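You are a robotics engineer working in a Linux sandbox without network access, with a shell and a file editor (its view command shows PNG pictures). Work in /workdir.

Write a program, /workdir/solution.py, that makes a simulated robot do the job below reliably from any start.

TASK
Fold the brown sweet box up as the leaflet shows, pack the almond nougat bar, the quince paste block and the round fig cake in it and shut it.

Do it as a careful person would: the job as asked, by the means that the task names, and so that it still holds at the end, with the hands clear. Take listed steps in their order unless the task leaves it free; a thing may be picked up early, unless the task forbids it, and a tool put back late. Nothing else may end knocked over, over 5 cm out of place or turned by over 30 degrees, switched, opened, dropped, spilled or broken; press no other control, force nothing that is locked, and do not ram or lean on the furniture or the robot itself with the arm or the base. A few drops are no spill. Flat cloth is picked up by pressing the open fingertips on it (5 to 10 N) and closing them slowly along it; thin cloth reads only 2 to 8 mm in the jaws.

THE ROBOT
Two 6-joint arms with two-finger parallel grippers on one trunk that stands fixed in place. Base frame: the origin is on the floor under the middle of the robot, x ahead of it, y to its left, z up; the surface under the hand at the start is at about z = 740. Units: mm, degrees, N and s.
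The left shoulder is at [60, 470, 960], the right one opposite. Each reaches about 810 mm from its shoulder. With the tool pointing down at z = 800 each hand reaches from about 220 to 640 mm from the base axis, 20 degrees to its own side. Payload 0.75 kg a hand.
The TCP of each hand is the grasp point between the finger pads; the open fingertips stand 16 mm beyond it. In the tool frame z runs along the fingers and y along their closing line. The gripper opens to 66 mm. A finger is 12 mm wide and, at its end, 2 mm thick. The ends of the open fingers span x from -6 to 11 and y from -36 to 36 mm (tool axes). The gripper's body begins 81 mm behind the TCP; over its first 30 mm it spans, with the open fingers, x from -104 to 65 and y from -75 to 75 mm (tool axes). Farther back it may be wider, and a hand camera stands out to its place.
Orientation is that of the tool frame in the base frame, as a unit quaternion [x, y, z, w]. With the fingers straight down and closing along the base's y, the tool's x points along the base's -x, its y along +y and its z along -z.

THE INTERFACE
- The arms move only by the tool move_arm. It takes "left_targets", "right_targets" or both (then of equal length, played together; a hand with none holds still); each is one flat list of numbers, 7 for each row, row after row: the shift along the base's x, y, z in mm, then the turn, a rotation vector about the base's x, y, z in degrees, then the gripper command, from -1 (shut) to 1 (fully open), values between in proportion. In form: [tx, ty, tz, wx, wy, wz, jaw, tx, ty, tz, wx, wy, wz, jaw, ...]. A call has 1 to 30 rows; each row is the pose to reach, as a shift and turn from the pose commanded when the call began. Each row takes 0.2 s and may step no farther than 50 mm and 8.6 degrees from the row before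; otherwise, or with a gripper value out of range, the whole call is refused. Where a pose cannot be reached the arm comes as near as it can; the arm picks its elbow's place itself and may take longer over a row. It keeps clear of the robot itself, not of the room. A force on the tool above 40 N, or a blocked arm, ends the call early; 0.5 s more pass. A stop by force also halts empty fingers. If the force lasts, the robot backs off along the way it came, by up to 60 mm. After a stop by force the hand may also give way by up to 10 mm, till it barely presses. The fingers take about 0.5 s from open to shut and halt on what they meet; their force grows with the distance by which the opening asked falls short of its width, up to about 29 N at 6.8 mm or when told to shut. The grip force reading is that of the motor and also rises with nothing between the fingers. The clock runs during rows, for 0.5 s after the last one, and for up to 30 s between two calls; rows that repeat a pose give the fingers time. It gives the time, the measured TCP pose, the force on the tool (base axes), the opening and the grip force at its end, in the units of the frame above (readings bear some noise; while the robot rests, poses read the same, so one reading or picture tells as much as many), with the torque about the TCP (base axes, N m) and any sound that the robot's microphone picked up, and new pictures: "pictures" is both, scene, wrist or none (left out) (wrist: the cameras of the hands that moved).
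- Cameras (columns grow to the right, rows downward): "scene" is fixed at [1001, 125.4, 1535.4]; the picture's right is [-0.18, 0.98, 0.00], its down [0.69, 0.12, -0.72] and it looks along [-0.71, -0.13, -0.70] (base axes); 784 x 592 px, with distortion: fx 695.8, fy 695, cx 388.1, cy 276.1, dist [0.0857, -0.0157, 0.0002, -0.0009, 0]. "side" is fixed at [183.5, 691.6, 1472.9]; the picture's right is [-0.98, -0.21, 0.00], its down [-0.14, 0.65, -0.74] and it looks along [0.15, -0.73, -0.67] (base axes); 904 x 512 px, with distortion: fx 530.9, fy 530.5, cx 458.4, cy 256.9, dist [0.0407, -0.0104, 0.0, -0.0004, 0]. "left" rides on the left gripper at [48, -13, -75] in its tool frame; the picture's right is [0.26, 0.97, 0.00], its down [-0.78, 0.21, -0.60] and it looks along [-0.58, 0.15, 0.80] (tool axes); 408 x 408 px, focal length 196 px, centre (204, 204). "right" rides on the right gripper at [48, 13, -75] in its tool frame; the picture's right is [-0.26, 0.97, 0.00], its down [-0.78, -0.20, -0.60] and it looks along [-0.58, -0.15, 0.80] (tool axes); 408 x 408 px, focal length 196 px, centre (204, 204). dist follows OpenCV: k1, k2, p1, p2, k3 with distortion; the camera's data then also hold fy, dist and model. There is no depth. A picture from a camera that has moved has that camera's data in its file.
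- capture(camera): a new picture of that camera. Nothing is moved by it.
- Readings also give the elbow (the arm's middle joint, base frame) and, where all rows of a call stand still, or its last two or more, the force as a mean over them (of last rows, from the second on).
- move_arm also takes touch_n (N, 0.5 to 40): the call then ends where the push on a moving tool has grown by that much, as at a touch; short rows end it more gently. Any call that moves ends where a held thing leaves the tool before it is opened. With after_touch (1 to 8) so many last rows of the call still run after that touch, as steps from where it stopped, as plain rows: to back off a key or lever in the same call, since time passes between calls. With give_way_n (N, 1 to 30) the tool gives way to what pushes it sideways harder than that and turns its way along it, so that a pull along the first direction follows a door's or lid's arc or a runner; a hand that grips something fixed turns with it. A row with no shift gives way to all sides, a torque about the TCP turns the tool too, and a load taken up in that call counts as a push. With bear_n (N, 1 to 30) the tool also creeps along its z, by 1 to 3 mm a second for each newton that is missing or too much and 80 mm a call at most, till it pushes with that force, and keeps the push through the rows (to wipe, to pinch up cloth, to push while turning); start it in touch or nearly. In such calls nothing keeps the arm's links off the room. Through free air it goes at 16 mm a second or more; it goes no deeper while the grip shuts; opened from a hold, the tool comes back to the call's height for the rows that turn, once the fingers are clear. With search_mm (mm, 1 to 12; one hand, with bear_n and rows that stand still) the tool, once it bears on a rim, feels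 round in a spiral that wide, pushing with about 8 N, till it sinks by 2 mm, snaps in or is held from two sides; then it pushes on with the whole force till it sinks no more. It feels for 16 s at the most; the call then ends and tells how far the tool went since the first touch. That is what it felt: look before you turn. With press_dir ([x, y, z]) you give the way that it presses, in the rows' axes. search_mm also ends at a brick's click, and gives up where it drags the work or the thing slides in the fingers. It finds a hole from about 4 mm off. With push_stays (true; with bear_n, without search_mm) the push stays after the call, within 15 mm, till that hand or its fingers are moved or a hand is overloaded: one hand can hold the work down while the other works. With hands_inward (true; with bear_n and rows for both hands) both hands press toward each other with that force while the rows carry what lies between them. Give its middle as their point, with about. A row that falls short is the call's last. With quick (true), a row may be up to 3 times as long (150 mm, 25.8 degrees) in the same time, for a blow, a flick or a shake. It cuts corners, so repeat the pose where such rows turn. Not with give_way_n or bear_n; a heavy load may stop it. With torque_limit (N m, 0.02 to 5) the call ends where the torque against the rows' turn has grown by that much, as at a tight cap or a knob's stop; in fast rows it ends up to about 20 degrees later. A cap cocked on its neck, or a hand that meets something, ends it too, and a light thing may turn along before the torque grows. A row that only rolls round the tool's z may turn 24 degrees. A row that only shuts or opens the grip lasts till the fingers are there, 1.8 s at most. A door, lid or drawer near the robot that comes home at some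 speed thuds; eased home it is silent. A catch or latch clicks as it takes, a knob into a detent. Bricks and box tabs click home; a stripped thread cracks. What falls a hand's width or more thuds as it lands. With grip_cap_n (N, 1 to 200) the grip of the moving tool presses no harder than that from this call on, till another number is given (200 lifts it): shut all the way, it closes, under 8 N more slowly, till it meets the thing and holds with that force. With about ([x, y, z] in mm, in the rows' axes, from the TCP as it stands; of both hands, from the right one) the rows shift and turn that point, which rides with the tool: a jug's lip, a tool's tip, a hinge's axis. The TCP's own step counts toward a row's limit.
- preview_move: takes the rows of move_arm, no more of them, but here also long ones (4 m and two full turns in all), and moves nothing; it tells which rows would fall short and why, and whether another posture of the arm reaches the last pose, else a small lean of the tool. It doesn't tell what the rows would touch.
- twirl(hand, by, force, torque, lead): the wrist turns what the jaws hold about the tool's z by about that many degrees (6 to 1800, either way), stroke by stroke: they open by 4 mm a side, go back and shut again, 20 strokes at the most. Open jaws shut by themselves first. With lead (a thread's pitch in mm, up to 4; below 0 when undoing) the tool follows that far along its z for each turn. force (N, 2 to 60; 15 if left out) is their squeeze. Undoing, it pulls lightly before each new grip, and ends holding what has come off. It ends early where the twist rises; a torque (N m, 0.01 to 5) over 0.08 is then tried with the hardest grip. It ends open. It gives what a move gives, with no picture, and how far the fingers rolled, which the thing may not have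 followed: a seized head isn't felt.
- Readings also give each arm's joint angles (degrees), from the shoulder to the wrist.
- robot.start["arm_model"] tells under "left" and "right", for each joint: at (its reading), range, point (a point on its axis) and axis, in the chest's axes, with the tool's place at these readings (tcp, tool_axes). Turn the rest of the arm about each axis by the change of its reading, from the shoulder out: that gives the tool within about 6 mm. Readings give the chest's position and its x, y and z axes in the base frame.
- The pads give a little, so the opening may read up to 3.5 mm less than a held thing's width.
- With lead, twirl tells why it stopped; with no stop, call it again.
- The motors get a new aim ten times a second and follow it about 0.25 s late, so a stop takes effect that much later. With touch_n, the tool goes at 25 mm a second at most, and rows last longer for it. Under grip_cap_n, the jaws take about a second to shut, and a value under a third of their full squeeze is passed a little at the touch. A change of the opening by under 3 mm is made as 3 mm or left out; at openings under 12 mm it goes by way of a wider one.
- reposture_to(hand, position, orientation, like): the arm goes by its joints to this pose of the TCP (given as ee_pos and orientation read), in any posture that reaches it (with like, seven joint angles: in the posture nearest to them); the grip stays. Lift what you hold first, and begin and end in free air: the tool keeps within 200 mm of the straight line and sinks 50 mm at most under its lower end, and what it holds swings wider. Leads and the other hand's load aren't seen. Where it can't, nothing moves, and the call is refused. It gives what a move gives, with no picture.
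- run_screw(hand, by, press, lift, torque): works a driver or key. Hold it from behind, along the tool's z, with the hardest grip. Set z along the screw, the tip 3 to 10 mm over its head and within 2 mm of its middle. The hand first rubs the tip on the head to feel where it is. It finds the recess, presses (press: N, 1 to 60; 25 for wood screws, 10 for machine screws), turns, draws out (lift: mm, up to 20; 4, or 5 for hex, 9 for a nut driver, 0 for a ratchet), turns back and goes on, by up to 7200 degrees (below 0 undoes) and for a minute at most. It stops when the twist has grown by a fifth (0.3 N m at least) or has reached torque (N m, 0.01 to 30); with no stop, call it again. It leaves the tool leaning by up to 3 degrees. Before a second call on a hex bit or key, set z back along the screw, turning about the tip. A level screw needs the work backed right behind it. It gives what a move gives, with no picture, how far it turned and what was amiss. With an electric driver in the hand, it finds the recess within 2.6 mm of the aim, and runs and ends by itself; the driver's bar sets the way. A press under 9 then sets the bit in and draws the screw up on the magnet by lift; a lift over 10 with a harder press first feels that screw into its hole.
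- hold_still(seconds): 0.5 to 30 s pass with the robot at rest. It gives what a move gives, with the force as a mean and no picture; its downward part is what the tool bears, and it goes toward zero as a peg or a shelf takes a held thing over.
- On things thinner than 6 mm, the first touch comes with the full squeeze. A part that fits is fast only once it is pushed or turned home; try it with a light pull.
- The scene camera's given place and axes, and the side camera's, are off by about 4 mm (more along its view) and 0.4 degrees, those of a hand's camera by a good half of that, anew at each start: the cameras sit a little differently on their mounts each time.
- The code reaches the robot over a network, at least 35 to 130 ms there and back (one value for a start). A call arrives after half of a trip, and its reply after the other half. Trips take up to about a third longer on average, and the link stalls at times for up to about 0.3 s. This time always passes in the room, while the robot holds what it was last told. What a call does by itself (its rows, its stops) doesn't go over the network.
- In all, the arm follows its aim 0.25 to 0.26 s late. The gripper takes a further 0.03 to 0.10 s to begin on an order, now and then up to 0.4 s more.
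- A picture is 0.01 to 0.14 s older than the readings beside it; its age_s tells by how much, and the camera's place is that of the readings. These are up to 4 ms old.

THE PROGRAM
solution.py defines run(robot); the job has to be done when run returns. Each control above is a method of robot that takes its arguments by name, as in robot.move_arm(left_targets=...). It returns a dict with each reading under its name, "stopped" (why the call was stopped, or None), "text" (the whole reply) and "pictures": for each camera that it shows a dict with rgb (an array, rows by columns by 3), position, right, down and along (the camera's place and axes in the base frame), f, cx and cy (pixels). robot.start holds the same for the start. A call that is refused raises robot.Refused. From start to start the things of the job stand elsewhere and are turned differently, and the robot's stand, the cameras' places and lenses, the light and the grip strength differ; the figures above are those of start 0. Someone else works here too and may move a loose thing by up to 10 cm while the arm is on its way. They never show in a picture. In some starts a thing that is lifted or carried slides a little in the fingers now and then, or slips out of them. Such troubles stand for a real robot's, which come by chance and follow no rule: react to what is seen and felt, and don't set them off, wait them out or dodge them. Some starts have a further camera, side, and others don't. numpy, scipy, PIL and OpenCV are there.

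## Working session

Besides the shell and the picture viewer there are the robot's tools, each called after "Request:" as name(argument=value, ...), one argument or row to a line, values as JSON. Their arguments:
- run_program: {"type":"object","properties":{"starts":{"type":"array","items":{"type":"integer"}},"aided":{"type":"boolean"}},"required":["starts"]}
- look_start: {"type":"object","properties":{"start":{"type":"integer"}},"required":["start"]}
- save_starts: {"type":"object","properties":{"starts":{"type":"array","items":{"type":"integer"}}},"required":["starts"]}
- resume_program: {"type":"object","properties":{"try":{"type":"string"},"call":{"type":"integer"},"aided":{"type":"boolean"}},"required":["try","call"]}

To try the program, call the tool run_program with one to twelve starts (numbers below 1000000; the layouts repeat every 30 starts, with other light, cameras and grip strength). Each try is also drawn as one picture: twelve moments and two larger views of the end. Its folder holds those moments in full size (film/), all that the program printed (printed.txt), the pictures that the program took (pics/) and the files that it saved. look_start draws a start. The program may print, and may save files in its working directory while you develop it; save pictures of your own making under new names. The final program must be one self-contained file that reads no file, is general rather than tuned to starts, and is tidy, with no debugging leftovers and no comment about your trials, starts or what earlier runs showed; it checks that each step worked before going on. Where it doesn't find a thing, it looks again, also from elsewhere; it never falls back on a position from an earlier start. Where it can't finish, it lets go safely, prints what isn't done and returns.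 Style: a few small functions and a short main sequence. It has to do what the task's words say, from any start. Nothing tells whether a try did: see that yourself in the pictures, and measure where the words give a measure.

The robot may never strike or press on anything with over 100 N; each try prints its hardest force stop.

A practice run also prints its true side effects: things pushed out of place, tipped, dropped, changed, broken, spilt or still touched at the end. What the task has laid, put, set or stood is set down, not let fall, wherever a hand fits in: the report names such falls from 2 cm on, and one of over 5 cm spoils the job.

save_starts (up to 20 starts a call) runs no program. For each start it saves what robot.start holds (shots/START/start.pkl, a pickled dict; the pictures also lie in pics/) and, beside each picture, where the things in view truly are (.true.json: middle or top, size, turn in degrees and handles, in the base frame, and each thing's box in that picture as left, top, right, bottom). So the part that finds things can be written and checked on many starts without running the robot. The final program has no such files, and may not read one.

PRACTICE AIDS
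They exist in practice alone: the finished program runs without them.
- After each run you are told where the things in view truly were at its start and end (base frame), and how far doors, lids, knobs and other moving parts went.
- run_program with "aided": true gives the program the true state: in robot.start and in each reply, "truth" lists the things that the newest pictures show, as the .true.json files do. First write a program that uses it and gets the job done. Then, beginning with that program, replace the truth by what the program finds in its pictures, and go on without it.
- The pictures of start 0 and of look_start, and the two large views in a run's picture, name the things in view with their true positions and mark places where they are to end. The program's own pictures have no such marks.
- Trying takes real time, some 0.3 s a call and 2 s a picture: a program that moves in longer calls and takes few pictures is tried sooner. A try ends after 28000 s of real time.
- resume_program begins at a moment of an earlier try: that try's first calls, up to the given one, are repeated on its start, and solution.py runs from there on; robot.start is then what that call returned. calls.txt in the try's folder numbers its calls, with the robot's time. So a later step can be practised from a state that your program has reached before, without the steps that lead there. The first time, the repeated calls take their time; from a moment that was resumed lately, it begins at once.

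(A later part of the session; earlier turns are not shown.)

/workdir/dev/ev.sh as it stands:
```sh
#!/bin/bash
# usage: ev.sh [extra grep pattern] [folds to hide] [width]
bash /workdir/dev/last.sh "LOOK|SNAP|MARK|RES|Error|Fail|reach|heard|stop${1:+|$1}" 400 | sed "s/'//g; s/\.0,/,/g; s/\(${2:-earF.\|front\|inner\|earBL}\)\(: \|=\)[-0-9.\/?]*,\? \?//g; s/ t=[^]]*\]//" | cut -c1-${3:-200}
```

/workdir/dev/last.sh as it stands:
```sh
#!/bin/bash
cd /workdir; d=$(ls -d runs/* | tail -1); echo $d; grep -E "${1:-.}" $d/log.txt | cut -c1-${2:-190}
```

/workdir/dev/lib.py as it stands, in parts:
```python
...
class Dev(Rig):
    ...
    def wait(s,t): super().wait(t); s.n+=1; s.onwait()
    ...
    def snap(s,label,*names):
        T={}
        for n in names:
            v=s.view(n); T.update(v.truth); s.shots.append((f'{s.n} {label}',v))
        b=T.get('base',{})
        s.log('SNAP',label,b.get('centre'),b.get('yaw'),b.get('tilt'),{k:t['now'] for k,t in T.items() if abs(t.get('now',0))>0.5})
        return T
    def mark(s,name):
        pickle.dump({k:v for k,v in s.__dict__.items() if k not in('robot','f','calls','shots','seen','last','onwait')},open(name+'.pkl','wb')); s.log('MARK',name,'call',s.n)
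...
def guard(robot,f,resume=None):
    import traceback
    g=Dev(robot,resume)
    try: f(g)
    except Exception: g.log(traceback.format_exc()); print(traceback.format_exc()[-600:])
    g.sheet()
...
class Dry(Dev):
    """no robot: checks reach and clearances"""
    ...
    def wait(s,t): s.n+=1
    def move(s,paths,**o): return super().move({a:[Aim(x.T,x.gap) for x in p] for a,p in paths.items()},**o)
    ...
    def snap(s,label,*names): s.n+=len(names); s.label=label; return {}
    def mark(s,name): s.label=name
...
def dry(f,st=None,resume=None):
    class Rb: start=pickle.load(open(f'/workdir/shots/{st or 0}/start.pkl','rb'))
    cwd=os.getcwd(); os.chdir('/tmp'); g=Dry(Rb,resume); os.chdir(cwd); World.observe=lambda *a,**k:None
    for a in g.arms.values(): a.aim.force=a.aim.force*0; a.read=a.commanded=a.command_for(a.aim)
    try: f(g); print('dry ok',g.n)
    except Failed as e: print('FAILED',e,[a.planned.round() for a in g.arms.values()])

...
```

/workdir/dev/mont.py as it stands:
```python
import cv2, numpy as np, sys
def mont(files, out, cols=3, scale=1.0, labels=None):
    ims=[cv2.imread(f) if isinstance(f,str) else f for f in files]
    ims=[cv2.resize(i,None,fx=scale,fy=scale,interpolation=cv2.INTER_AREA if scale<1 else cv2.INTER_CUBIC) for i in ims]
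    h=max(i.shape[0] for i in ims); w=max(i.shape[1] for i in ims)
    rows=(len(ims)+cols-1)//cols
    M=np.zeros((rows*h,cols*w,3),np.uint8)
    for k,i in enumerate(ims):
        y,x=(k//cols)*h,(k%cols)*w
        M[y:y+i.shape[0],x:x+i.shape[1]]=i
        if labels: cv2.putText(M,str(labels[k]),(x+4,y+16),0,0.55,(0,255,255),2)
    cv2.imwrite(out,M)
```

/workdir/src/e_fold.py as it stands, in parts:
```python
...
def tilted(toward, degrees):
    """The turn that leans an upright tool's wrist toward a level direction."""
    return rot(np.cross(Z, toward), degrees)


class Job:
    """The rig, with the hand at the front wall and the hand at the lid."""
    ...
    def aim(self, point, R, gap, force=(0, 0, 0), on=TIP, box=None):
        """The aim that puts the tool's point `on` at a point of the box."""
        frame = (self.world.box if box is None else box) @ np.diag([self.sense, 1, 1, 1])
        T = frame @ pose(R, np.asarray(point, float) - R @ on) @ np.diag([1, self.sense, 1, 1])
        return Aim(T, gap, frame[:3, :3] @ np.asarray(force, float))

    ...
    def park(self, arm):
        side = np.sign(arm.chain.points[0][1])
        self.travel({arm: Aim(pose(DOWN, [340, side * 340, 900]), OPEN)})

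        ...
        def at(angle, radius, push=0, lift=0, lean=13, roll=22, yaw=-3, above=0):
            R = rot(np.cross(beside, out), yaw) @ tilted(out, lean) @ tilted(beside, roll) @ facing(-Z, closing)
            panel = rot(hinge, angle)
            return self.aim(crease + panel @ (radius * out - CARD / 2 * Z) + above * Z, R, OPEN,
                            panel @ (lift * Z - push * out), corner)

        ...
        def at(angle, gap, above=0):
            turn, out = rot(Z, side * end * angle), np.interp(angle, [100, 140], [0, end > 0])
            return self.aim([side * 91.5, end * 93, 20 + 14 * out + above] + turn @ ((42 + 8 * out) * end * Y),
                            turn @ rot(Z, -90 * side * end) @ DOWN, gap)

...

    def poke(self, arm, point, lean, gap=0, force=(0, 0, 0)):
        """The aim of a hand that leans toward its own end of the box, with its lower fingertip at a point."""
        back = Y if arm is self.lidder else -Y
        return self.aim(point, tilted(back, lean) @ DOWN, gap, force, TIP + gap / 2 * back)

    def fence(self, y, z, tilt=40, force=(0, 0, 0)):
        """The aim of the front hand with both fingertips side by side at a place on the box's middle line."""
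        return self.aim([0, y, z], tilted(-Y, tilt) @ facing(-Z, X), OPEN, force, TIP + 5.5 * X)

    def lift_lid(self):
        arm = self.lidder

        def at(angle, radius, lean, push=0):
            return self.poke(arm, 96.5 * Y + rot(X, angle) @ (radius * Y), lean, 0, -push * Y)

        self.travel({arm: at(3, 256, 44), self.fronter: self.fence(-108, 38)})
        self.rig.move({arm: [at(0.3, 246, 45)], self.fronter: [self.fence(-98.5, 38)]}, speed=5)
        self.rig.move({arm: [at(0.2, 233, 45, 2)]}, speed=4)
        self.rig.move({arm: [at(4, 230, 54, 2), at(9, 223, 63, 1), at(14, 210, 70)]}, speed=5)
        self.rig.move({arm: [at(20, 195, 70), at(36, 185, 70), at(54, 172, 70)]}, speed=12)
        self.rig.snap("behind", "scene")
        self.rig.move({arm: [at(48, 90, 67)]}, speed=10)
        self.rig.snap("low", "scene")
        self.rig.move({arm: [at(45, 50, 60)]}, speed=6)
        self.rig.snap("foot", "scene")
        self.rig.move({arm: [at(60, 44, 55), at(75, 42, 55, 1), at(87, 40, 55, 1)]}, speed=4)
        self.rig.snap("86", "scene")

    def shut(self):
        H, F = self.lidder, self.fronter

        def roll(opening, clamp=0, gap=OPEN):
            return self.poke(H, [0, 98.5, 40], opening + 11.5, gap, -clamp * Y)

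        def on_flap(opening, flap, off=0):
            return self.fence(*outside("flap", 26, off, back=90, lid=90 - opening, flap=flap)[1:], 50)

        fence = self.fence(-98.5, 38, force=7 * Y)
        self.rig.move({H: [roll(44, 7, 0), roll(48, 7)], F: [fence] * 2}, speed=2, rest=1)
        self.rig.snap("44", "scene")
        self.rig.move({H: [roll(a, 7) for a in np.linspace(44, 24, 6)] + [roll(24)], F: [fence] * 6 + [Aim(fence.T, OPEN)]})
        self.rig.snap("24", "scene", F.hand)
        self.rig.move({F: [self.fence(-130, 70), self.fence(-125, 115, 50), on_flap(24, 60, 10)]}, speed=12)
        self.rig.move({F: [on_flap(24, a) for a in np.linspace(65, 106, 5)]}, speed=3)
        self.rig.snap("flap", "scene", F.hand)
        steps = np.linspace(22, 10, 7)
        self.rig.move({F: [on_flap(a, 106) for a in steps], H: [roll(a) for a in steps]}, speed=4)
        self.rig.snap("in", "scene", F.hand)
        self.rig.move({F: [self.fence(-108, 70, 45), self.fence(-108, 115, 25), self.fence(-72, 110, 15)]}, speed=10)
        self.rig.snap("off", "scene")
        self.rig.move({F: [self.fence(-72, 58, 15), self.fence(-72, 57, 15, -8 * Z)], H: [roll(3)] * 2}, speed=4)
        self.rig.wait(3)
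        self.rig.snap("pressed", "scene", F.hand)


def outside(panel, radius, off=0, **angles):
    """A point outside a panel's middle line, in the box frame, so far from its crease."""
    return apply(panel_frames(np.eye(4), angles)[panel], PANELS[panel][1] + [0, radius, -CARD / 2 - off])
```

```bash
cd /workdir; bash dev/ev.sh "  [lr] " "front\|inner\|side.\|earF." 230
```

```text
runs/040_start19
[313   l 20 tip [17.  90.7 76.5] miss [17.  9.  8.] w 65.4 0.1 F [-0.6 13.2  2.9]  
[313   r 20 tip [  10.5 -113.6   30.1] miss [ 10.5 -10.8  -4.4] w 66.1 0.0 F [ -0.4 -13.8  -2.3]  
[314 SNAP 44 [379, -1, 774.0] -1.0 20 {top: 77.6, back: 90.6, earBR: 93.4, earBL: 93.2, lid: 11.9, wingR: 86.7, wingL: 87.7}
[315   l 8 tip [31.6 97.5 61.9] miss [31.6 25.9  2.7] w 64.2 0.0 F [ 1.6 14.7  4.6]  
[315   r 8 tip [  15.1 -124.2   25.6] miss [ 15.1 -21.5  -8.9] w 66.1 0.0 F [  0.  -11.3  -2.7]  
[317 SNAP 24 [380, -13, 764.0] -2.0 13 {top: 77.6, back: 90.7, earBR: 98.1, earBL: 97.9, lid: 11.8, wingR: 86.7, wingL: 87.7, flap: 66.1}
[318   r 11 tip [  25.8 -130.   113.8] miss [ 25.8 -28.   -3.4] w 66.1 0.1 F [ -0.1 -15.6   1.2]  
[319   r 13 tip [  45.9 -122.7   95.6] miss [ 45.9 -43.3  -2.1] w 66.1 0.2 F [  3.1 -18.8   1.2]  
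[321 SNAP flap [412, -32, 778.0] 20.0 21 {top: 77.6, back: 90.7, earBR: 97.3, earBL: 97.2, lid: 10.8, wingR: 86.6, wingL: 87.6, flap: 66.1}
[322   r 14 tip [  43.6 -124.7   57.8] miss [ 43.6 -38.7   3.2] w 66.1 0.7 F [  2.2 -21.3  12.2]  
[322   l 14 tip [20.6 94.6 47.4] miss [20.6 26.8 -4.7] w 63.5 0.1 F [-6.3 20.7  4.1]  
[324 SNAP in [398, -30, 756.0] 15.0 6 {top: 77.7, back: 91.8, earBR: 131.5, earBL: 131.3, lid: 10.8, wingR: 86.6, wingL: 87.6, flap: 66.1}
[325   r 12 tip [ -0.7 -77.5 109. ] miss [-0.7 -0.2  0.4] w 66.1 0.0 F [-2.6 -3.2 -0.4]  
[326 SNAP off [370, -59, 759.0] 12.0 8 {back: 90.5, earBR: 91.3, lid: 10.9, top: 77.9, earBL: 91.2, wingR: 86.6, wingL: 87.6, flap: 66.1}
[327   r 15 tip [ -4.  -82.3  48.1] miss [-4.  -5.  -7.5] w 66.1 0.0 F [-0.1 -0.9  1. ]  
[327   l 15 tip [ 0.8 66.4 48.7] miss [ 0.8 -0.1  0.4] w 65.7 0.1 F [-2.8  2.9  1.8]  
[330 SNAP pressed [369, -176, 741.0] 2.0 0 {back: 50.5, earBR: 86.1, earBL: 86.1, lid: 12.8, wingR: 86.6, wingL: 87.6, flap: 66.1, top: 77.9, }
[330 MARK shut call 330
[331   l 6 tip [ 0.1 81.6 70.6] miss [ 0.1  0.6 -0.7] w 65.7 0.0 F [ 2.4 -4.2 -1.4]  
[332 SNAP H off [369, -176, 741.0] 2.0 0 {back: 47.6, earBR: 85.8, earBL: 85.8, lid: 12.2, wingR: 86.6, wingL: 87.6, flap: 66.1, top: 77.9, }
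[333   l 15 tip [-31.1 340.2 141.7] miss [ 2.   2.2 -0.7] w 65.7 0.2 F [ 3.2 -1.3 -0.6]  
[334   r 23 tip [ -40.1 -341.9  145.4] miss [-0.1  0.1  2.7] w 66.1 0.0 F [ 2.7  1.5 -0.4]  
[337 SNAP end [369, -176, 741.0] 2.0 0 {top: 77.9, flap: 66.1, earBL: 84.7, earBR: 85.2, back: 39.9, lid: 9.9}
```

```bash
cd /workdir
python - <<'E'
s=open('src/e_fold.py').read()
s=s.replace('''    def poke(self, arm, point, lean, gap=0, force=(0, 0, 0)):
        """The aim of a hand that leans toward its own end of the box, with its lower fingertip at a point."""
        back = Y if arm is self.lidder else -Y
        return self.aim(point, tilted(back, lean) @ DOWN, gap, force, TIP + gap / 2 * back)
''','''    def poke(self, arm, point, lean, gap=0, force=(0, 0, 0), finger=1):
        """The aim of a hand that leans toward its own end of the box, with its lower fingertip at a point."""
        back = Y if arm is self.lidder else -Y
        return self.aim(point, tilted(back, lean) @ DOWN, gap, force, TIP + finger * gap / 2 * back)
''')
a=s.index('        self.rig.move({arm: [at(48, 90, 67)]}'); b=s.index('    def shut(')
s=s[:a]+'''        self.rig.move({arm: [self.poke(arm, outside("lid", 57, back=back, lid=lid), 66, gap, finger=-1) for back, lid, gap in (
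            (44, 18, 0), (50, 20, OPEN), (63, 25, OPEN), (76, 31, OPEN), (86, 36, OPEN))]}, speed=6)
        self.rig.snap("86", "scene")

'''+s[b:]
a=s.index('        fence = self.fence(-98.5, 38'); b=s.index('        self.rig.snap("24"')
s=s[:a]+'''        fence = self.fence(-98.5, 42, force=4 * Y)
        self.rig.move({H: [roll(a, 4) for a in np.linspace(52, 24, 8)] + [roll(24)], F: [fence] * 8 + [Aim(fence.T, OPEN)]})
'''+s[b:]
s=s.replace('self.fence(-108, 38)','self.fence(-108, 42)').replace('[self.fence(-98.5, 38)]','[self.fence(-98.5, 42)]')
open('src/e_fold.py','w').write(s)
E
cat > solution.py <<'E'
import sys; sys.path.insert(0,'/workdir/dev')
from lib import *
def main(g):
    j=Job(g); F,H=j.fronter,j.lidder
    j.lift_lid(); g.mark('lifted')
    j.shut(); g.mark('shut')
    g.move({H:[j.poke(H,[0,112,60],20,OPEN)]},speed=5); g.snap('H off','scene'); j.park(H); j.park(F); g.wait(5)
    g.snap('end','scene','side')
P='/workdir/runs/039_start19/ears.pkl'
def run(robot): guard(robot,main,P)
if __name__=='__main__': Dry.verbose=0; dry(main,19,P)
E
python solution.py
```

```text
dry ok 331
```

Request:
resume_program(
  try="039_start19",
  call=300,
  aided=true,
)

```text
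start 19: the program ran to its end; ended at 660 s after 31 calls; force stops 0; side effects: fig cake on the floor; fig cake was dropped, not set down; round fig cake was let fall 72 cm into its place; picture: runs/041_start19/film.png
truly, at the start (base frame, mm): brown sweet box middle [404.0, -196.0, 741.0], turned -3.0 degrees; almond nougat bar middle [308.0, -535.0, 750.0], turned -124.0 degrees; brown sweet box inside top [404.0, -194.0, 743.0], turned -3.0 degrees; quince paste block middle [447.0, -585.0, 751.0], turned -19.0 degrees; round fig cake middle [399.0, 275.0, 751.0], turned 48.0 degrees; brown sweet box left lid wing middle [307.0, 54.0, 741.0], turned to 0.0 degrees (shut 90.0, open 0.0); brown sweet box left back ear middle [292.0, -68.0, 741.0], turned to 0.0 degrees (shut 90.0, open 0.0); brown sweet box lid middle [415.0, 45.0, 741.0], turned to 0.0 degrees (shut 90.0, open 0.0); brown sweet box back wall middle [409.0, -72.0, 741.0], turned to -0.0 degrees (shut 90.0, open 0.0); brown sweet box left side middle [286.0, -190.0, 741.0], turned to 0.0 degrees (shut 90.0, open 0.0); brown sweet box lid flap middle [420.0, 159.0, 741.0], turned to 0.0 degrees (shut 90.0, open 0.0); brown sweet box right lid wing middle [523.0, 44.0, 741.0], turned to 0.0 degrees (shut 90.0, open 0.0); brown sweet box right back ear middle [527.0, -79.0, 741.0], turned to 0.0 degrees (shut 90.0, open 0.0); brown sweet box inner wall middle [395.0, -378.0, 741.0], turned to -0.0 degrees (shut 90.0, open 0.0); brown sweet box wall top middle [396.0, -349.0, 741.0], turned to -0.0 degrees (shut 90.0, open 0.0); brown sweet box front wall middle [398.0, -319.0, 741.0], turned to -0.0 degrees (shut 90.0, open 0.0)
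truly, at the end (base frame, mm): almond nougat bar middle [308.0, -535.0, 750.0], turned -124.0 degrees; quince paste block middle [447.0, -585.0, 751.0], turned -19.0 degrees; brown sweet box wall top middle [379.0, -92.0, 795.0], turned to 77.7 degrees (shut 90.0, open 0.0); brown sweet box back wall middle [379.0, 98.0, 768.0], turned to 90.3 degrees (shut 90.0, open 0.0); brown sweet box left back ear middle [316.0, 95.0, 768.0], turned to 89.8 degrees (shut 90.0, open 0.0); brown sweet box front wall middle [379.0, -95.0, 768.0], turned to 89.6 degrees (shut 90.0, open 0.0); brown sweet box inner wall middle [379.0, -88.0, 770.0], turned to 101.3 degrees (shut 90.0, open 0.0); brown sweet box lid flap middle [379.0, -84.0, 766.0], turned to 88.5 degrees (shut 90.0, open 0.0); brown sweet box lid middle [379.0, 7.0, 791.0], turned to 91.8 degrees (shut 90.0, open 0.0); brown sweet box left lid wing middle [291.0, 4.0, 770.0], turned to 88.0 degrees (shut 90.0, open 0.0); brown sweet box left side middle [287.0, 2.0, 768.0], turned to 89.4 degrees (shut 90.0, open 0.0); sweet box leaflet middle [720.0, -313.0, 873.0], turned -84.0 degrees; brown sweet box right side middle [471.0, 2.0, 768.0], turned to 89.4 degrees (shut 90.0, open 0.0)
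truly, parts that move: brown sweet box left lid wing turns from 90 (shut) to 0 (open) degrees: 0 at the start, 0 to 88 on the way, 88 at the end; brown sweet box left back ear turns from 90 (shut) to 0 (open) degrees: 0 at the start, 0 to 142.2 on the way, 89.8 at the end; brown sweet box lid turns from 90 (shut) to 0 (open) degrees: 0 at the start, 0 to 91.8 on the way, 91.8 at the end; brown sweet box back wall turns from 90 (shut) to 0 (open) degrees: -0 at the start, -1 to 90.5 on the way, 90.3 at the end; brown sweet box left side turns from 90 (shut) to 0 (open) degrees: 0 at the start, 0 to 89.4 on the way, 89.4 at the end; brown sweet box lid flap turns from 90 (shut) to 0 (open) degrees: 0 at the start, 0 to 98.5 on the way, 88.5 at the end; brown sweet box right lid wing turns from 90 (shut) to 0 (open) degrees: 0 at the start, 0 to 88 on the way, 88 at the end; brown sweet box right back ear turns from 90 (shut) to 0 (open) degrees: 0 at the start, 0 to 147.1 on the way, 89.8 at the end
```

```bash
cd /workdir; bash dev/ev.sh "  [lr] " "front\|inner\|side.\|earF." 200
```

```text
runs/041_start19
[301   l 22 tip [ -0.7 352.4  12.5] miss [-0.7  0.3 -0.9] w 0.0 26.3 F [-2.2 -0.3  1.8]  
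[301   r 22 tip [   0.9 -108.3   49.4] miss [ 0.9  3.9 11. ] w 66.1 0.0 F [-5.2 -6.8 19. ]  
[302   l 4 tip [  0.1 342.4   1.2] miss [ 0.1 -0.1 -0.1] w 0.0 25.8 F [-1.1  0.5  1.7]  
[302   r 4 tip [   5.8 -101.1   49.8] miss [ 5.8  1.6 11.3] w 66.1 0.0 F [-3.5 -5.  12.1]  
[303   l 4 tip [  0.4 328.4   0.8] miss [ 0.4 -1.1 -0. ] w 0.0 25.5 F [0.7 1.1 1.1]  
[304   l 14 tip [  0.7 299.6  50.9] miss [ 0.7 -0.7  0. ] w 0.0 25.1 F [-2.   0.4  1.8]  
[305   l 13 tip [ -0.7 200.1 138.9] miss [-0.7  2.5 -0.3] w 0.0 25.5 F [ 0.4  0.7 -3.2]  
[306 SNAP behind [377, 5, 741.0] 1.0 0 {top: 77.7, lid: 18.1, flap: 66.2, wingL: 87.7, wingR: 86.7, back: 42.2, earBL: 85.0}
[307   l 30 tip [ 1.6 87.  73.2] miss [1.6 2.4 1.3] w 66.1 0.1 F [-2.5  2.   1.5]  
[308 SNAP 86 [377, 4, 741.0] 0.0 0 {top: 77.7, back: 90.5, lid: 26.7, earBL: 90, earBR: 90, wingL: 87.7, wingR: 86.7, }
[308 MARK lifted call 308
[309   l 10 tip [ 4.1 72.8 61.3] miss [4.1 1.1 2.2] w 66.1 0.1 F [-1.5  2.3  1.1]  
[309   r 10 tip [   3.8 -102.2   40.8] miss [3.8 0.5 2.3] w 66.1 0.1 F [ 0.5 -1.   1.1]  
[311 SNAP 24 [379, 4, 741.0] 0.0 0 {top: 77.7, back: 90.5, lid: 62.9, flap: 66.1, earBL: 90, earBR: 90, wingL: 87.7, wingR: 86.9, }
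[312   r 11 tip [  -0.6 -102.2  117.3] miss [-0.6 -0.2  0.1] w 66.1 0.1 F [-2.7 -2.4  1.9]  
[313   r 13 tip [  3.9 -82.2  98.8] miss [ 3.9 -2.9  1.2] w 66.1 0.0 F [-2.5 -3.4  1.2]  
[315 SNAP flap [380, 4, 741.0] 0.0 0 {flap: 98.5, back: 90.1, top: 77.7, lid: 63.5, earBL: 89.7, earBR: 89.7, wingL: 87.7, wingR: 86.9, }
[316   r 14 tip [  3.4 -89.3  59.2] miss [ 3.4 -3.2  4.6] w 65.7 0.0 F [-3.8 -6.3  8.9]  
[316   l 14 tip [ 3.9 69.6 54.4] miss [3.9 1.8 2.3] w 65.7 0.0 F [-2.5  4.1  1.7]  
[318 SNAP in [380, 4, 741.0] 0.0 0 {top: 77.7, flap: 98.1, back: 90.3, lid: 78, earBL: 89.9, earBR: 89.9, wingL: 87.7, wingR: 87.5, }
[319   r 12 tip [ -1.4 -76.7 109.6] miss [-1.4  0.6  1. ] w 66.1 0.0 F [-2.2 -3.4  0.1]  
[320 SNAP off [379, 4, 741.0] 0.0 0 {back: 90.3, flap: 96.2, lid: 78.1, top: 77.7, earBL: 89.8, earBR: 89.8, wingL: 87.7, wingR: 87.5, }
[321   r 15 tip [ -1.9 -78.5  51.8] miss [-1.9 -1.2 -3.8] w 66.1 0.1 F [1.4 1.  3.1]  
[321   l 15 tip [ 1.1 66.6 48.7] miss [1.1 0.  0.4] w 66.1 0.2 F [-2.5  3.3  0.5]  
[324 SNAP pressed [379, 2, 741.0] 0.0 0 {top: 77.7, flap: 89, back: 90.4, lid: 91.3, earBL: 90, earBR: 90, wingL: 88, wingR: 88, }
[324 MARK shut call 324
[325   l 6 tip [-0.3 81.7 70.3] miss [-0.3  0.7 -1. ] w 66.1 0.0 F [ 2.5 -3.  -0.5]  
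[326 SNAP H off [379, 2, 741.0] 0.0 0 {top: 77.7, flap: 89, back: 90.4, earBL: 90, lid: 91.3, earBR: 90, wingL: 88, wingR: 88, }
[327   l 15 tip [-31.3 337.9 141.5] miss [ 1.8 -0.1 -0.9] w 66.1 0.2 F [ 1.8 -2.2 -0.4]  
[328   r 23 tip [ -39.1 -343.2  143.9] miss [ 0.8 -1.2  1.1] w 66.1 0.0 F [2.8 0.8 0. ]  
[331 SNAP end [379, 2, 742.0] 0.0 0 {top: 77.7, back: 90.3, earBL: 89.8, flap: 88.5, earBR: 89.8, lid: 91.8, wingL: 88, wingR: 88, }
```

View /workdir/runs/041_start19/sheet.png

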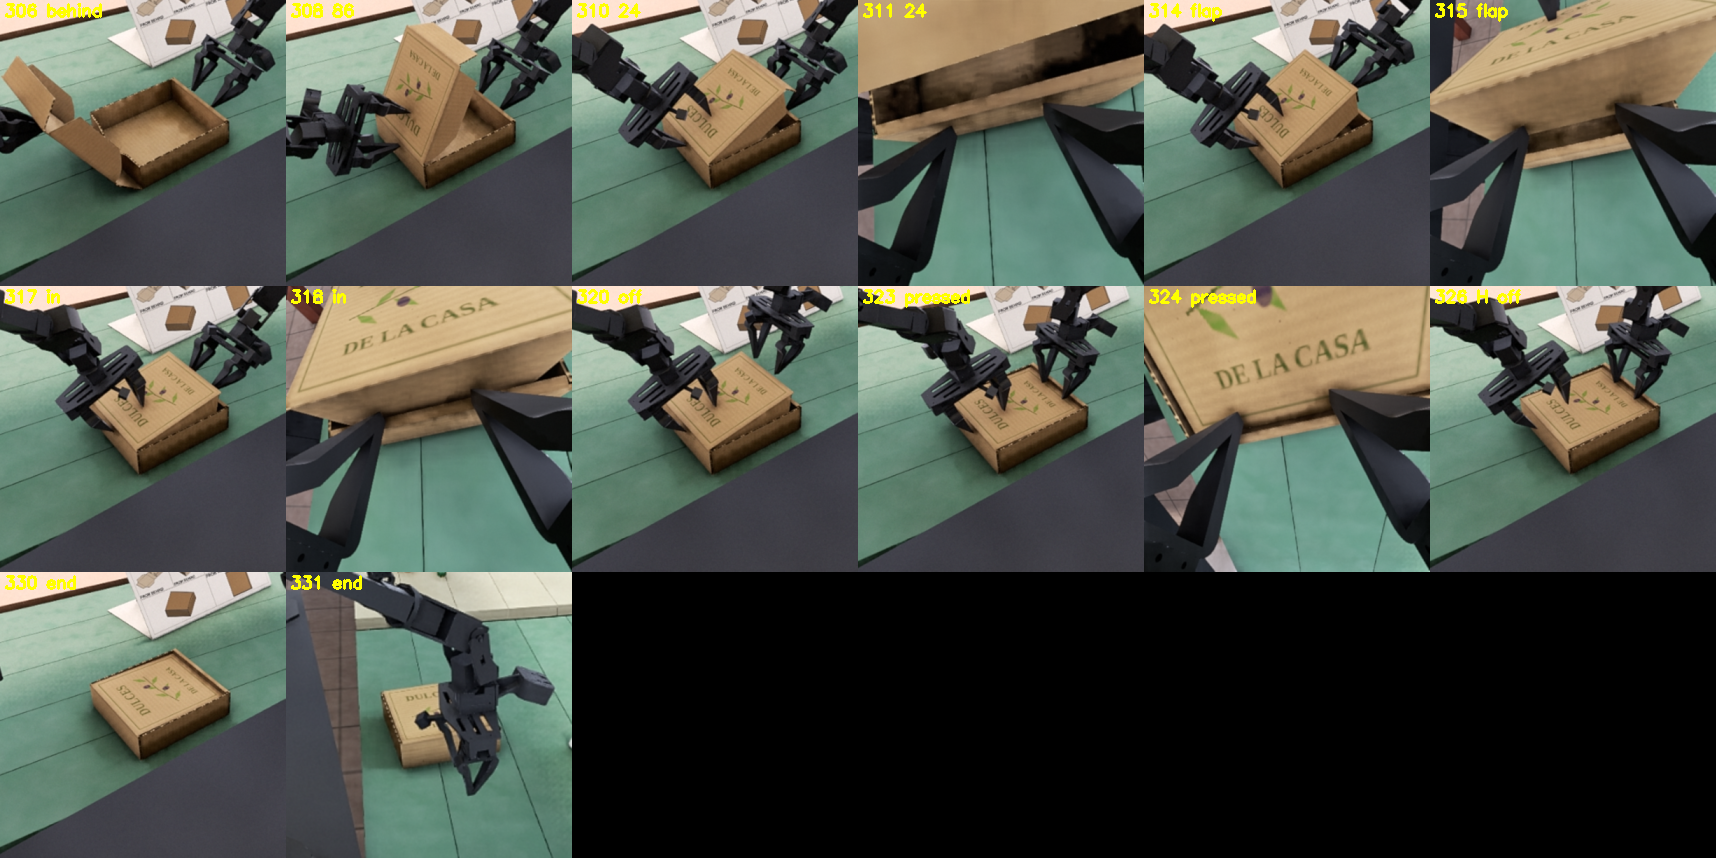

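```bash
cd /workdir
for r in 024 025 026 027 028 029 030 031 033; do echo == $r; grep -h "SNAP" runs/${r}_start19/log.txt | python -c "
import sys,re
for l in sys.stdin:
    d={k:v for k,v in re.findall(r\"'(front|top|inner)': ([-0-9.]+)\",l)}
    if 'top' in d: print(re.match(r'\[(\d+) t=([0-9.]+)',l).groups(),l.split('SNAP')[1].split('[')[0].split('None')[0],d.get('front'),d.get('top'),d.get('inner'),end=' | ')
"; echo; done; cat runs/028_start19/solution.py; grep -h heard runs/028_start19/log.txt | cut -c1-200
```

```text
== 024
('147', '303.4')  front  91.0 23.4 7.8 | ('154', '318.1')  straight  46.6 12.3 1.4 | ('157', '324.2')  straight  46.3 12.2 1.4 | ('160', '332.4')  roll  52.7 12.2 1.4 | ('162', '334.3')  roll  68.6 12.2 1.4 | ('164', '336.0')  roll  82.6 13.6 1.6 | ('166', '337.5')  roll  90.5 20.4 5.7 | ('168', '339.0')  roll  90.6 40.4 11.9 | ('170', '340.9')  roll  90.5 59.1 11.6 | ('172', '342.2')  roll  90.5 79.2 12.6 | ('174', '343.5')  roll  90.5 96.7 14.7 | ('176', '345.1')  roll  90.4 97.5 30.2 | ('178', '346.8')  roll  88.5 96.3 50.9 | ('180', '348.4')  roll  88.9 96.6 63.4 | ('182', '350.3')  pinch  88.9 96.1 64.2 | ('187', '353.8')  end  51.5 55.4 34.1 | 
== 025
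('161', '342.2')  roll  90.2 97.6 58.6 | ('163', '344.4')  pinch  88.8 89.4 73.6 | ('168', '347.3')  end  51.2 53.6 36.6 | 
== 026
('161', '341.6')  roll  90.2 97.6 50.6 | ('163', '343.5')  pinch  88.9 94.0 66.0 | ('165', '345.2')  pinch  90.5 80.6 84.2 | ('167', '346.9')  pinch  90.4 73.8 95.3 | ('169', '349.3')  pinch  90.2 69.2 105.8 | ('171', '351.2')  pinch  90.1 67.8 112.2 | ('176', '354.8')  end  51.7 53.2 62.2 | 
== 027
('161', '342.2')  pinch  88.9 96.1 64.0 | ('166', '345.6')  end  51.1 54.8 33.3 | 
== 028
('161', '341.8')  roll  89.6 96.8 59.8 | ('163', '345.6')  pinch  90.0 68.9 111.1 | ('165', '347.3')  light  89.9 71.4 108.7 | ('167', '350.0')  down  89.6 81.3 99.1 | ('172', '353.2')  end  89.5 80.9 98.2 | 
== 029
('190', '393.4')  back  89.5 81.7 97.5 | ('193', '404.2')  flat  89.5 81.7 97.5 | ('197', '414.8')  held  89.5 81.7 97.5 | ('204', '427.9')  raised  None 81.7 97.5 | ('207', '431.4')  bent  None 81.7 97.5 | ('226', '464.3')  raised  None 81.7 97.5 | ('229', '467.9')  bent  None 81.7 97.5 | ('237', '487.7')  raised  None 81.7 97.5 | ('240', '490.1')  bent  None 81.7 97.5 | ('248', '505.7')  end  89.5 81.7 97.5 | 
== 030
('185', '373.0')  walked  89.5 80.9 98.2 | ('187', '377.1')  scooped  89.5 80.9 98.2 | ('190', '380.3')  in  89.5 80.9 98.2 | ('194', '385.1')  back  89.7 76.3 102.7 | ('196', '391.6')  half  89.7 76.3 102.7 | ('198', '395.1')  flat  89.7 76.3 102.7 | ('200', '395.1')  waited  89.7 76.3 102.7 | ('202', '401.2')  free  89.7 76.3 102.7 | ('205', '408.0')  end  89.7 76.3 102.7 | 
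== 031
('195', '387.8')  in  89.5 80.9 98.2 | ('197', '391.3')  60  89.5 80.9 98.2 | ('201', '395.3')  back  89.5 80.9 98.2 | ('203', '402.3')  half  89.5 80.9 98.2 | ('205', '405.9')  flat  89.5 80.9 98.2 | ('208', '412.7')  free  89.5 80.9 98.2 | ('218', '431.0')  held  89.5 81.0 98.1 | ('225', '442.1')  raised  None 81.0 98.1 | ('228', '445.7')  bent  None 81.0 98.1 | ('248', '479.4')  raised  None 81.0 98.1 | ('251', '482.9')  bent  None 81.0 98.1 | ('259', '502.8')  raised  None 81.0 98.1 | ('262', '505.1')  bent  None 81.0 98.1 | ('275', '521.8')  end  89.5 81.0 98.1 | 
== 033
('190', '381.8')  fig  89.5 80.9 98.2 | ('203', '410.4')  in  89.5 80.9 98.2 | ('205', '413.9')  60  89.6 77.2 101.9 | ('209', '417.8')  back  89.7 75.6 103.3 | ('211', '425.3')  half  89.7 75.6 103.3 | ('213', '428.9')  flat  89.7 75.6 103.3 | ('215', '434.4')  free  89.7 75.6 103.3 | ('225', '455.3')  held  89.7 76.0 103.0 | ('232', '466.9')  raised  89.7 76.0 103.0 | ('235', '470.4')  bent  89.7 76.0 103.0 | ('254', '504.6')  raised  89.7 76.0 103.0 | ('257', '508.1')  bent  89.7 76.0 103.0 | ('265', '528.3')  raised  89.7 76.0 103.0 | ('268', '530.6')  bent  89.7 76.0 103.0 | 
import sys; sys.path.insert(0,'/workdir/dev')
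from lib import *
def main(g):
    j=Job(g); F,H=j.fronter,j.lidder
    j.inner_wall()
    g.snap('end','scene','side',F.hand); g.mark('inner')
P='/workdir/runs/024_start19/straight.pkl'
def run(robot): guard(robot,main,P)
if __name__=='__main__': dry(main,19,P)
[166 t=350.0 w=51]   r 10 tip [ -0.4 -92.9   4.3] miss [-0.4  0.1 -1.7] w 9.1 5.8 F [-0.5  2.2  6.9]  ['heard: click, click']
[166 t=350.0 w=51]   l 10 tip [  7.3 136.2   2.6] miss [-0.6  0.3 -0.1] w 49.0 0.8 F [ 1.1 -2.7 22.9]  ['heard: click, click']
```

```bash
cd /workdir; cat dev/top.py dev/mont.py dev/util.py; python - <<'E'
import sys; sys.path.insert(0,'dev')
from lib import *
ims=[]
for i in range(30):
    s=pickle.load(open(f'shots/{i}/start.pkl','rb')); p=s['pictures']['scene']
    ims.append(cv2.resize(p['rgb'][:,:,::-1],(330,240),interpolation=cv2.INTER_AREA))
    print(i,np.round(p['position']),p['rgb'].shape[:2],round(p['f']),'side' in s['pictures'],end=' | ')
mont(ims,'m1.png',6,1,list(map(str,range(30))))
E
```

```text
import sys; sys.path.insert(0,'/workdir/dev')
from lib import *
def topview(p,cam=None,mm=4):
    ys,xs=np.meshgrid(np.arange(900,-900,-mm),np.arange(1100,0,-mm)); P=np.stack([xs,ys,0*xs+740.],-1)
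    cam=camera_pose(p) if cam is None else cam
    uv=project(p,cam,P).astype(np.float32)
    return cv2.remap(p['rgb'][:,:,::-1].copy(),uv[...,0],uv[...,1],cv2.INTER_LINEAR)
if __name__=='__main__':
  ims=[];lab=[]
  for i in range(30):
    s=pickle.load(open(f'shots/{i}/start.pkl','rb'))
    a,b=[topview(s['pictures'][n],mm=5) for n in('scene','side')]
    def sc(im): f=im.astype(float)+12; return (f.max(2)>90)+3*((np.log(f[...,1]/f[...,2])>.08)&(f[...,1]>f[...,0])&(f.max(2)>60))
    im=np.where((sc(a)>=sc(b))[...,None],a,b).copy()
    for x in range(200,1100,200): cv2.line(im,(0,(1100-x)//5),(360,(1100-x)//5),(0,255,255),1)
    for y in(-600,-400,0,400,600): cv2.line(im,((900-y)//5,0),((900-y)//5,220),(0,255,255),1)
    ims.append(im); lab.append(str(i))
  mont(ims,'m1.png',5,1,lab)
import cv2, numpy as np, sys
def mont(files, out, cols=3, scale=1.0, labels=None):
    ims=[cv2.imread(f) if isinstance(f,str) else f for f in files]
    ims=[cv2.resize(i,None,fx=scale,fy=scale,interpolation=cv2.INTER_AREA if scale<1 else cv2.INTER_CUBIC) for i in ims]
    h=max(i.shape[0] for i in ims); w=max(i.shape[1] for i in ims)
    rows=(len(ims)+cols-1)//cols
    M=np.zeros((rows*h,cols*w,3),np.uint8)
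    for k,i in enumerate(ims):
        y,x=(k//cols)*h,(k%cols)*w
        M[y:y+i.shape[0],x:x+i.shape[1]]=i
        if labels: cv2.putText(M,str(labels[k]),(x+4,y+16),0,0.55,(0,255,255),2)
    cv2.imwrite(out,M)
import numpy as np, cv2, json, pickle, glob
from scipy.spatial.transform import Rotation as Rot
from mont import mont
def loadcam(png):
    c=json.load(open(png[:-4]+'.json')); c['rgb']=cv2.imread(png)[:,:,::-1].copy(); return c
def proj(c,P):
    R=np.array([c['right'],c['down'],c['along']]); q=(np.asarray(P,float)-c['position'])@R.T
    x,y=q[...,0]/q[...,2],q[...,1]/q[...,2]
    if 'dist' in c:
        k1,k2,p1,p2,k3=c['dist']; r=x*x+y*y; f=1+k1*r+k2*r*r+k3*r**3
        x,y=x*f+2*p1*x*y+p2*(r+2*x*x),y*f+p1*(r+2*y*y)+2*p2*x*y
    return np.stack([c['f']*x+c['cx'],c.get('fy',c['f'])*y+c['cy']],-1)
def truth(i):
    T={}
    for c in ['scene','side','left','right']:
        for t in json.load(open(f'/workdir/shots/{i}/pics/000_{c}.true.json'))['things']: T[t['name'].replace('brown sweet box ','')]=t
    return T
def rz(a):
    a=np.radians(a); return np.array([[np.cos(a),-np.sin(a),0],[np.sin(a),np.cos(a),0],[0,0,1]])
def rect(c,o,yaw,x0,x1,y0,y1,s,z=743):
    X,Y=np.meshgrid(np.arange(x0,x1,1/s),np.arange(y1,y0,-1/s))
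    P=np.stack([X,Y,0*X],-1)@rz(yaw).T+[o[0],o[1],z]
    uv=proj(c,P).astype(np.float32)
    return cv2.remap(c['rgb'],uv[...,0],uv[...,1],cv2.INTER_CUBIC)[:,:,::-1].copy()
0 [1001.  125. 1535.] (592, 784) 696 True | 1 [1098. -215. 1975.] (592, 784) 830 True | 2 [ 332.  808. 1533.] (592, 784) 558 True | 3 [ 318.  806. 1443.] (592, 784) 595 True | 4 [-213.  849. 1666.] (592, 784) 830 True | 5 [ 993.  296. 1512.] (592, 784) 712 True | 6 [ 110.  845. 1410.] (592, 784) 686 True | 7 [1093.  -55. 1626.] (592, 784) 648 True | 8 [-470.  637. 2174.] (592, 784) 830 True | 9 [ 775. -630. 1574.] (592, 784) 627 True | 10 [ 148.  964. 1598.] (592, 784) 830 True | 11 [ 355. -747. 1404.] (592, 784) 607 True | 12 [-267.  802. 1734.] (592, 784) 830 True | 13 [ 180.  664. 1547.] (592, 784) 611 True | 14 [-155. -548. 1927.] (592, 784) 830 True | 15 [-320. -640. 1418.] (592, 784) 710 True | 16 [ 879. -576. 1507.] (592, 784) 691 True | 17 [-457.  695. 2142.] (592, 784) 830 True | 18 [ 316.  636. 1605.] (592, 784) 556 True | 19 [-281.  366. 1389.] (592, 784) 689 True | 20 [ 223. -799. 1430.] (592, 784) 679 True | 21 [ 341. -669. 1537.] (592, 784) 521 True | 22 [ 288.  541. 1659.] (592, 784) 580 True | 23 [ 155. -770. 1445.] (592, 784) 684 True | 24 [ -39.  411. 1653.] (592, 784) 782 True | 25 [-309.  538. 1945.] (592, 784) 830 True | 26 [ 300. 1082. 1625.] (592, 784) 830 True | 27 [ 836.  342. 1640.] (592, 784) 630 True | 28 [ 353. -818. 1397.] (592, 784) 634 True | 29 [ 210. -713. 1419.] (592, 784) 591 True | 
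```

View /workdir/m1.png

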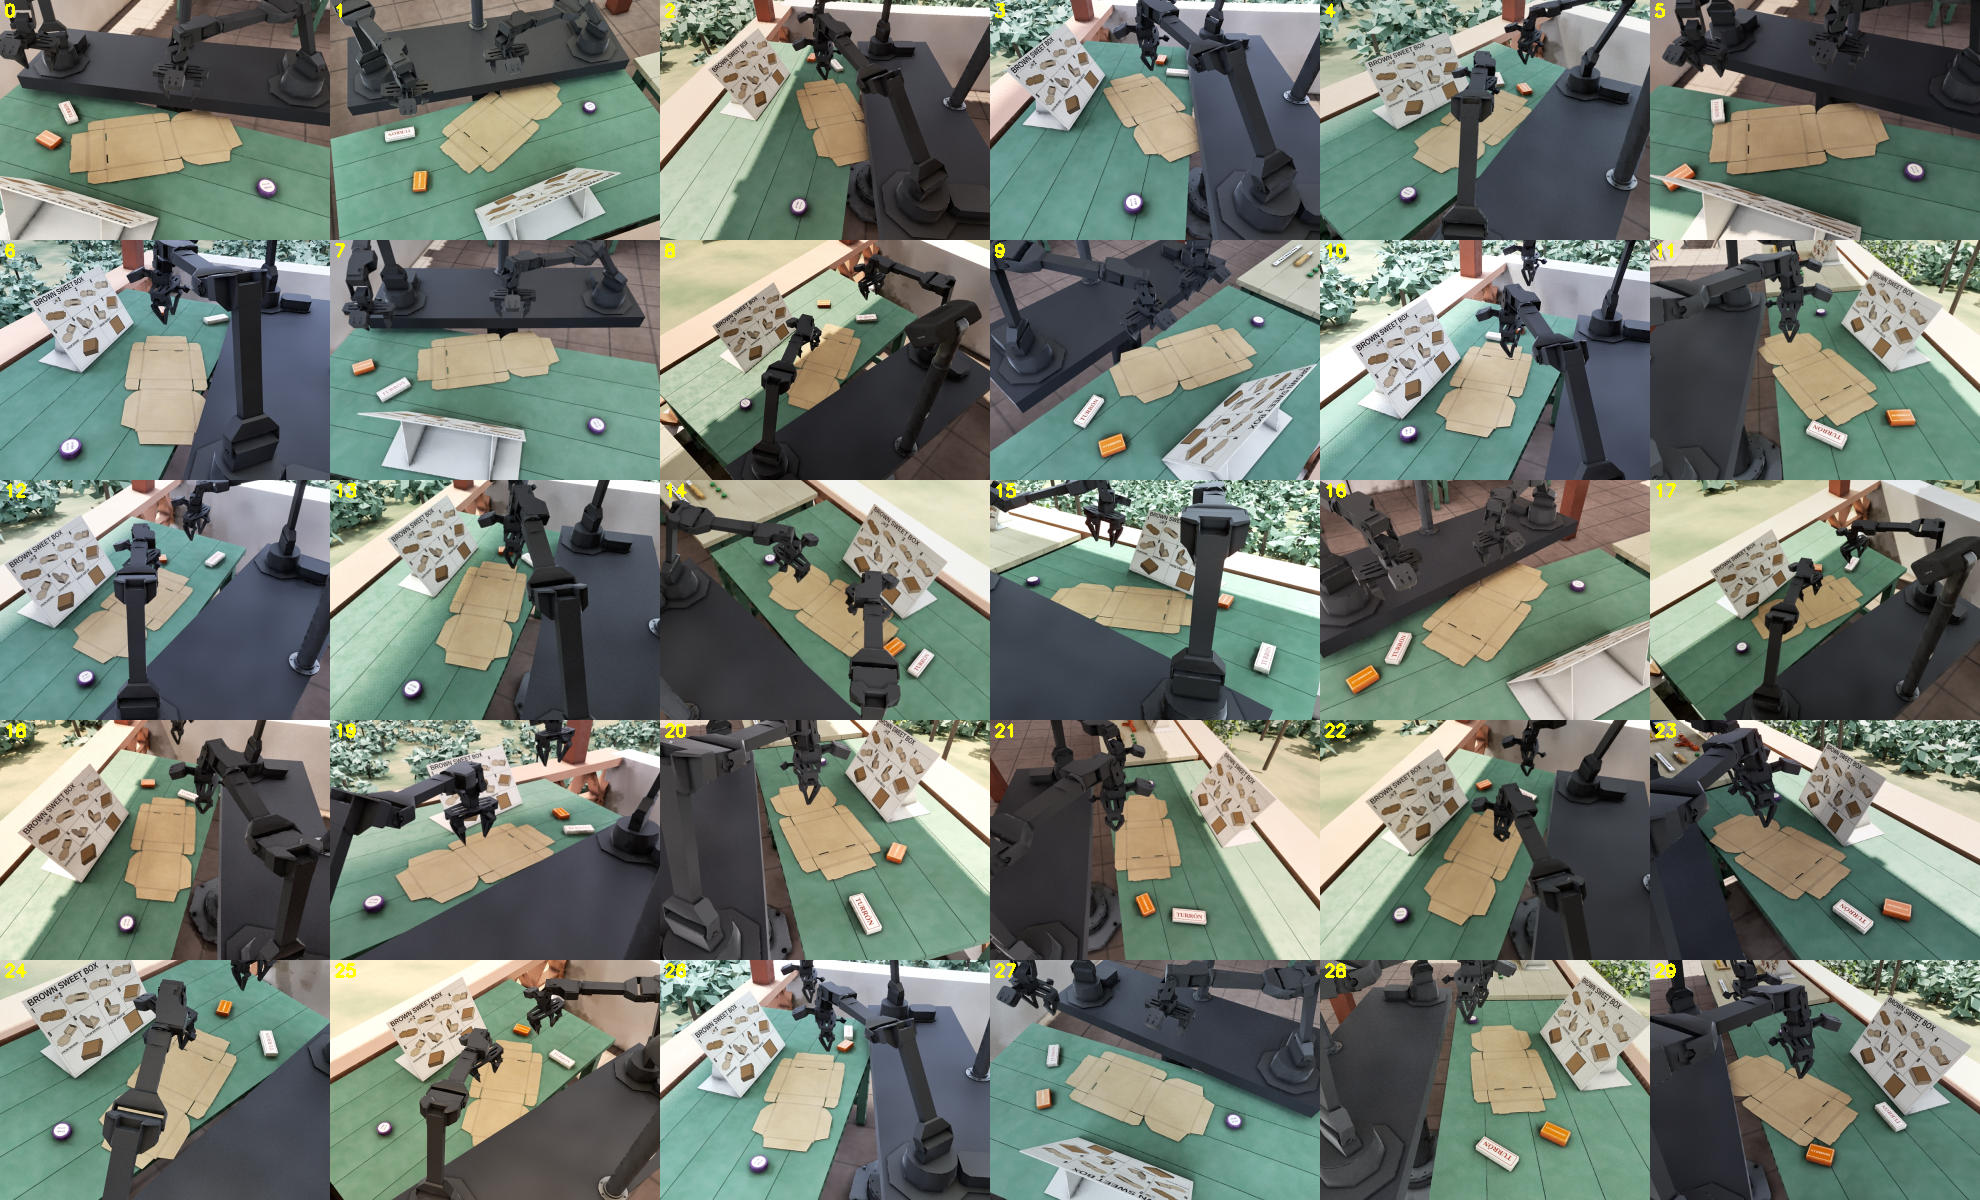

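Request:
save_starts(
  starts=[30,31,32,33,34,35,36,37,38,39,40,41,42,43,44,45,46,47,48,49],
)

```text
shots/30: start.pkl, pics/000_scene.true.json, pics/000_right.true.json, pics/000_left.true.json, pics/000_side.true.json
shots/31: start.pkl, pics/000_scene.true.json, pics/000_right.true.json, pics/000_left.true.json, pics/000_side.true.json
shots/32: start.pkl, pics/000_scene.true.json, pics/000_right.true.json, pics/000_left.true.json, pics/000_side.true.json
shots/33: start.pkl, pics/000_scene.true.json, pics/000_right.true.json, pics/000_left.true.json, pics/000_side.true.json
shots/34: start.pkl, pics/000_scene.true.json, pics/000_right.true.json, pics/000_left.true.json, pics/000_side.true.json
shots/35: start.pkl, pics/000_scene.true.json, pics/000_right.true.json, pics/000_left.true.json, pics/000_side.true.json
shots/36: start.pkl, pics/000_scene.true.json, pics/000_right.true.json, pics/000_left.true.json, pics/000_side.true.json
shots/37: start.pkl, pics/000_scene.true.json, pics/000_right.true.json, pics/000_left.true.json, pics/000_side.true.json
shots/38: start.pkl, pics/000_scene.true.json, pics/000_right.true.json, pics/000_left.true.json, pics/000_side.true.json
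shots/39: start.pkl, pics/000_scene.true.json, pics/000_right.true.json, pics/000_left.true.json, pics/000_side.true.json
shots/40: start.pkl, pics/000_scene.true.json, pics/000_right.true.json, pics/000_left.true.json, pics/000_side.true.json
shots/41: start.pkl, pics/000_scene.true.json, pics/000_right.true.json, pics/000_left.true.json, pics/000_side.true.json
shots/42: start.pkl, pics/000_scene.true.json, pics/000_right.true.json, pics/000_left.true.json, pics/000_side.true.json
shots/43: start.pkl, pics/000_scene.true.json, pics/000_right.true.json, pics/000_left.true.json, pics/000_side.true.json
shots/44: start.pkl, pics/000_scene.true.json, pics/000_right.true.json, pics/000_left.true.json, pics/000_side.true.json
shots/45: start.pkl, pics/000_scene.true.json, pics/000_right.true.json, pics/000_left.true.json, pics/000_side.true.json
shots/46: start.pkl, pics/000_scene.true.json, pics/000_right.true.json, pics/000_left.true.json, pics/000_side.true.json
shots/47: start.pkl, pics/000_scene.true.json, pics/000_right.true.json, pics/000_left.true.json, pics/000_side.true.json
shots/48: start.pkl, pics/000_scene.true.json, pics/000_right.true.json, pics/000_left.true.json, pics/000_side.true.json
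shots/49: start.pkl, pics/000_scene.true.json, pics/000_right.true.json, pics/000_left.true.json, pics/000_side.true.json
```

Request:
save_starts(
  starts=[50,51,52,53,54,55,56,57,58,59,60,61,62,63,64,65,66,67,68,69],
)

```text
shots/50: start.pkl, pics/000_scene.true.json, pics/000_right.true.json, pics/000_left.true.json, pics/000_side.true.json
shots/51: start.pkl, pics/000_scene.true.json, pics/000_right.true.json, pics/000_left.true.json, pics/000_side.true.json
shots/52: start.pkl, pics/000_scene.true.json, pics/000_right.true.json, pics/000_left.true.json, pics/000_side.true.json
shots/53: start.pkl, pics/000_scene.true.json, pics/000_right.true.json, pics/000_left.true.json, pics/000_side.true.json
shots/54: start.pkl, pics/000_scene.true.json, pics/000_right.true.json, pics/000_left.true.json, pics/000_side.true.json
shots/55: start.pkl, pics/000_scene.true.json, pics/000_right.true.json, pics/000_left.true.json, pics/000_side.true.json
shots/56: start.pkl, pics/000_scene.true.json, pics/000_right.true.json, pics/000_left.true.json, pics/000_side.true.json
shots/57: start.pkl, pics/000_scene.true.json, pics/000_right.true.json, pics/000_left.true.json, pics/000_side.true.json
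shots/58: start.pkl, pics/000_scene.true.json, pics/000_right.true.json, pics/000_left.true.json, pics/000_side.true.json
shots/59: start.pkl, pics/000_scene.true.json, pics/000_right.true.json, pics/000_left.true.json, pics/000_side.true.json
shots/60: start.pkl, pics/000_scene.true.json, pics/000_right.true.json, pics/000_left.true.json, pics/000_side.true.json
shots/61: start.pkl, pics/000_scene.true.json, pics/000_right.true.json, pics/000_left.true.json, pics/000_side.true.json
shots/62: start.pkl, pics/000_scene.true.json, pics/000_right.true.json, pics/000_left.true.json, pics/000_side.true.json
shots/63: start.pkl, pics/000_scene.true.json, pics/000_right.true.json, pics/000_left.true.json, pics/000_side.true.json
shots/64: start.pkl, pics/000_scene.true.json, pics/000_right.true.json, pics/000_left.true.json, pics/000_side.true.json
shots/65: start.pkl, pics/000_scene.true.json, pics/000_right.true.json, pics/000_left.true.json, pics/000_side.true.json
shots/66: start.pkl, pics/000_scene.true.json, pics/000_right.true.json, pics/000_left.true.json, pics/000_side.true.json
shots/67: start.pkl, pics/000_scene.true.json, pics/000_right.true.json, pics/000_left.true.json, pics/000_side.true.json
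shots/68: start.pkl, pics/000_scene.true.json, pics/000_right.true.json, pics/000_left.true.json, pics/000_side.true.json
shots/69: start.pkl, pics/000_scene.true.json, pics/000_right.true.json, pics/000_left.true.json, pics/000_side.true.json
```

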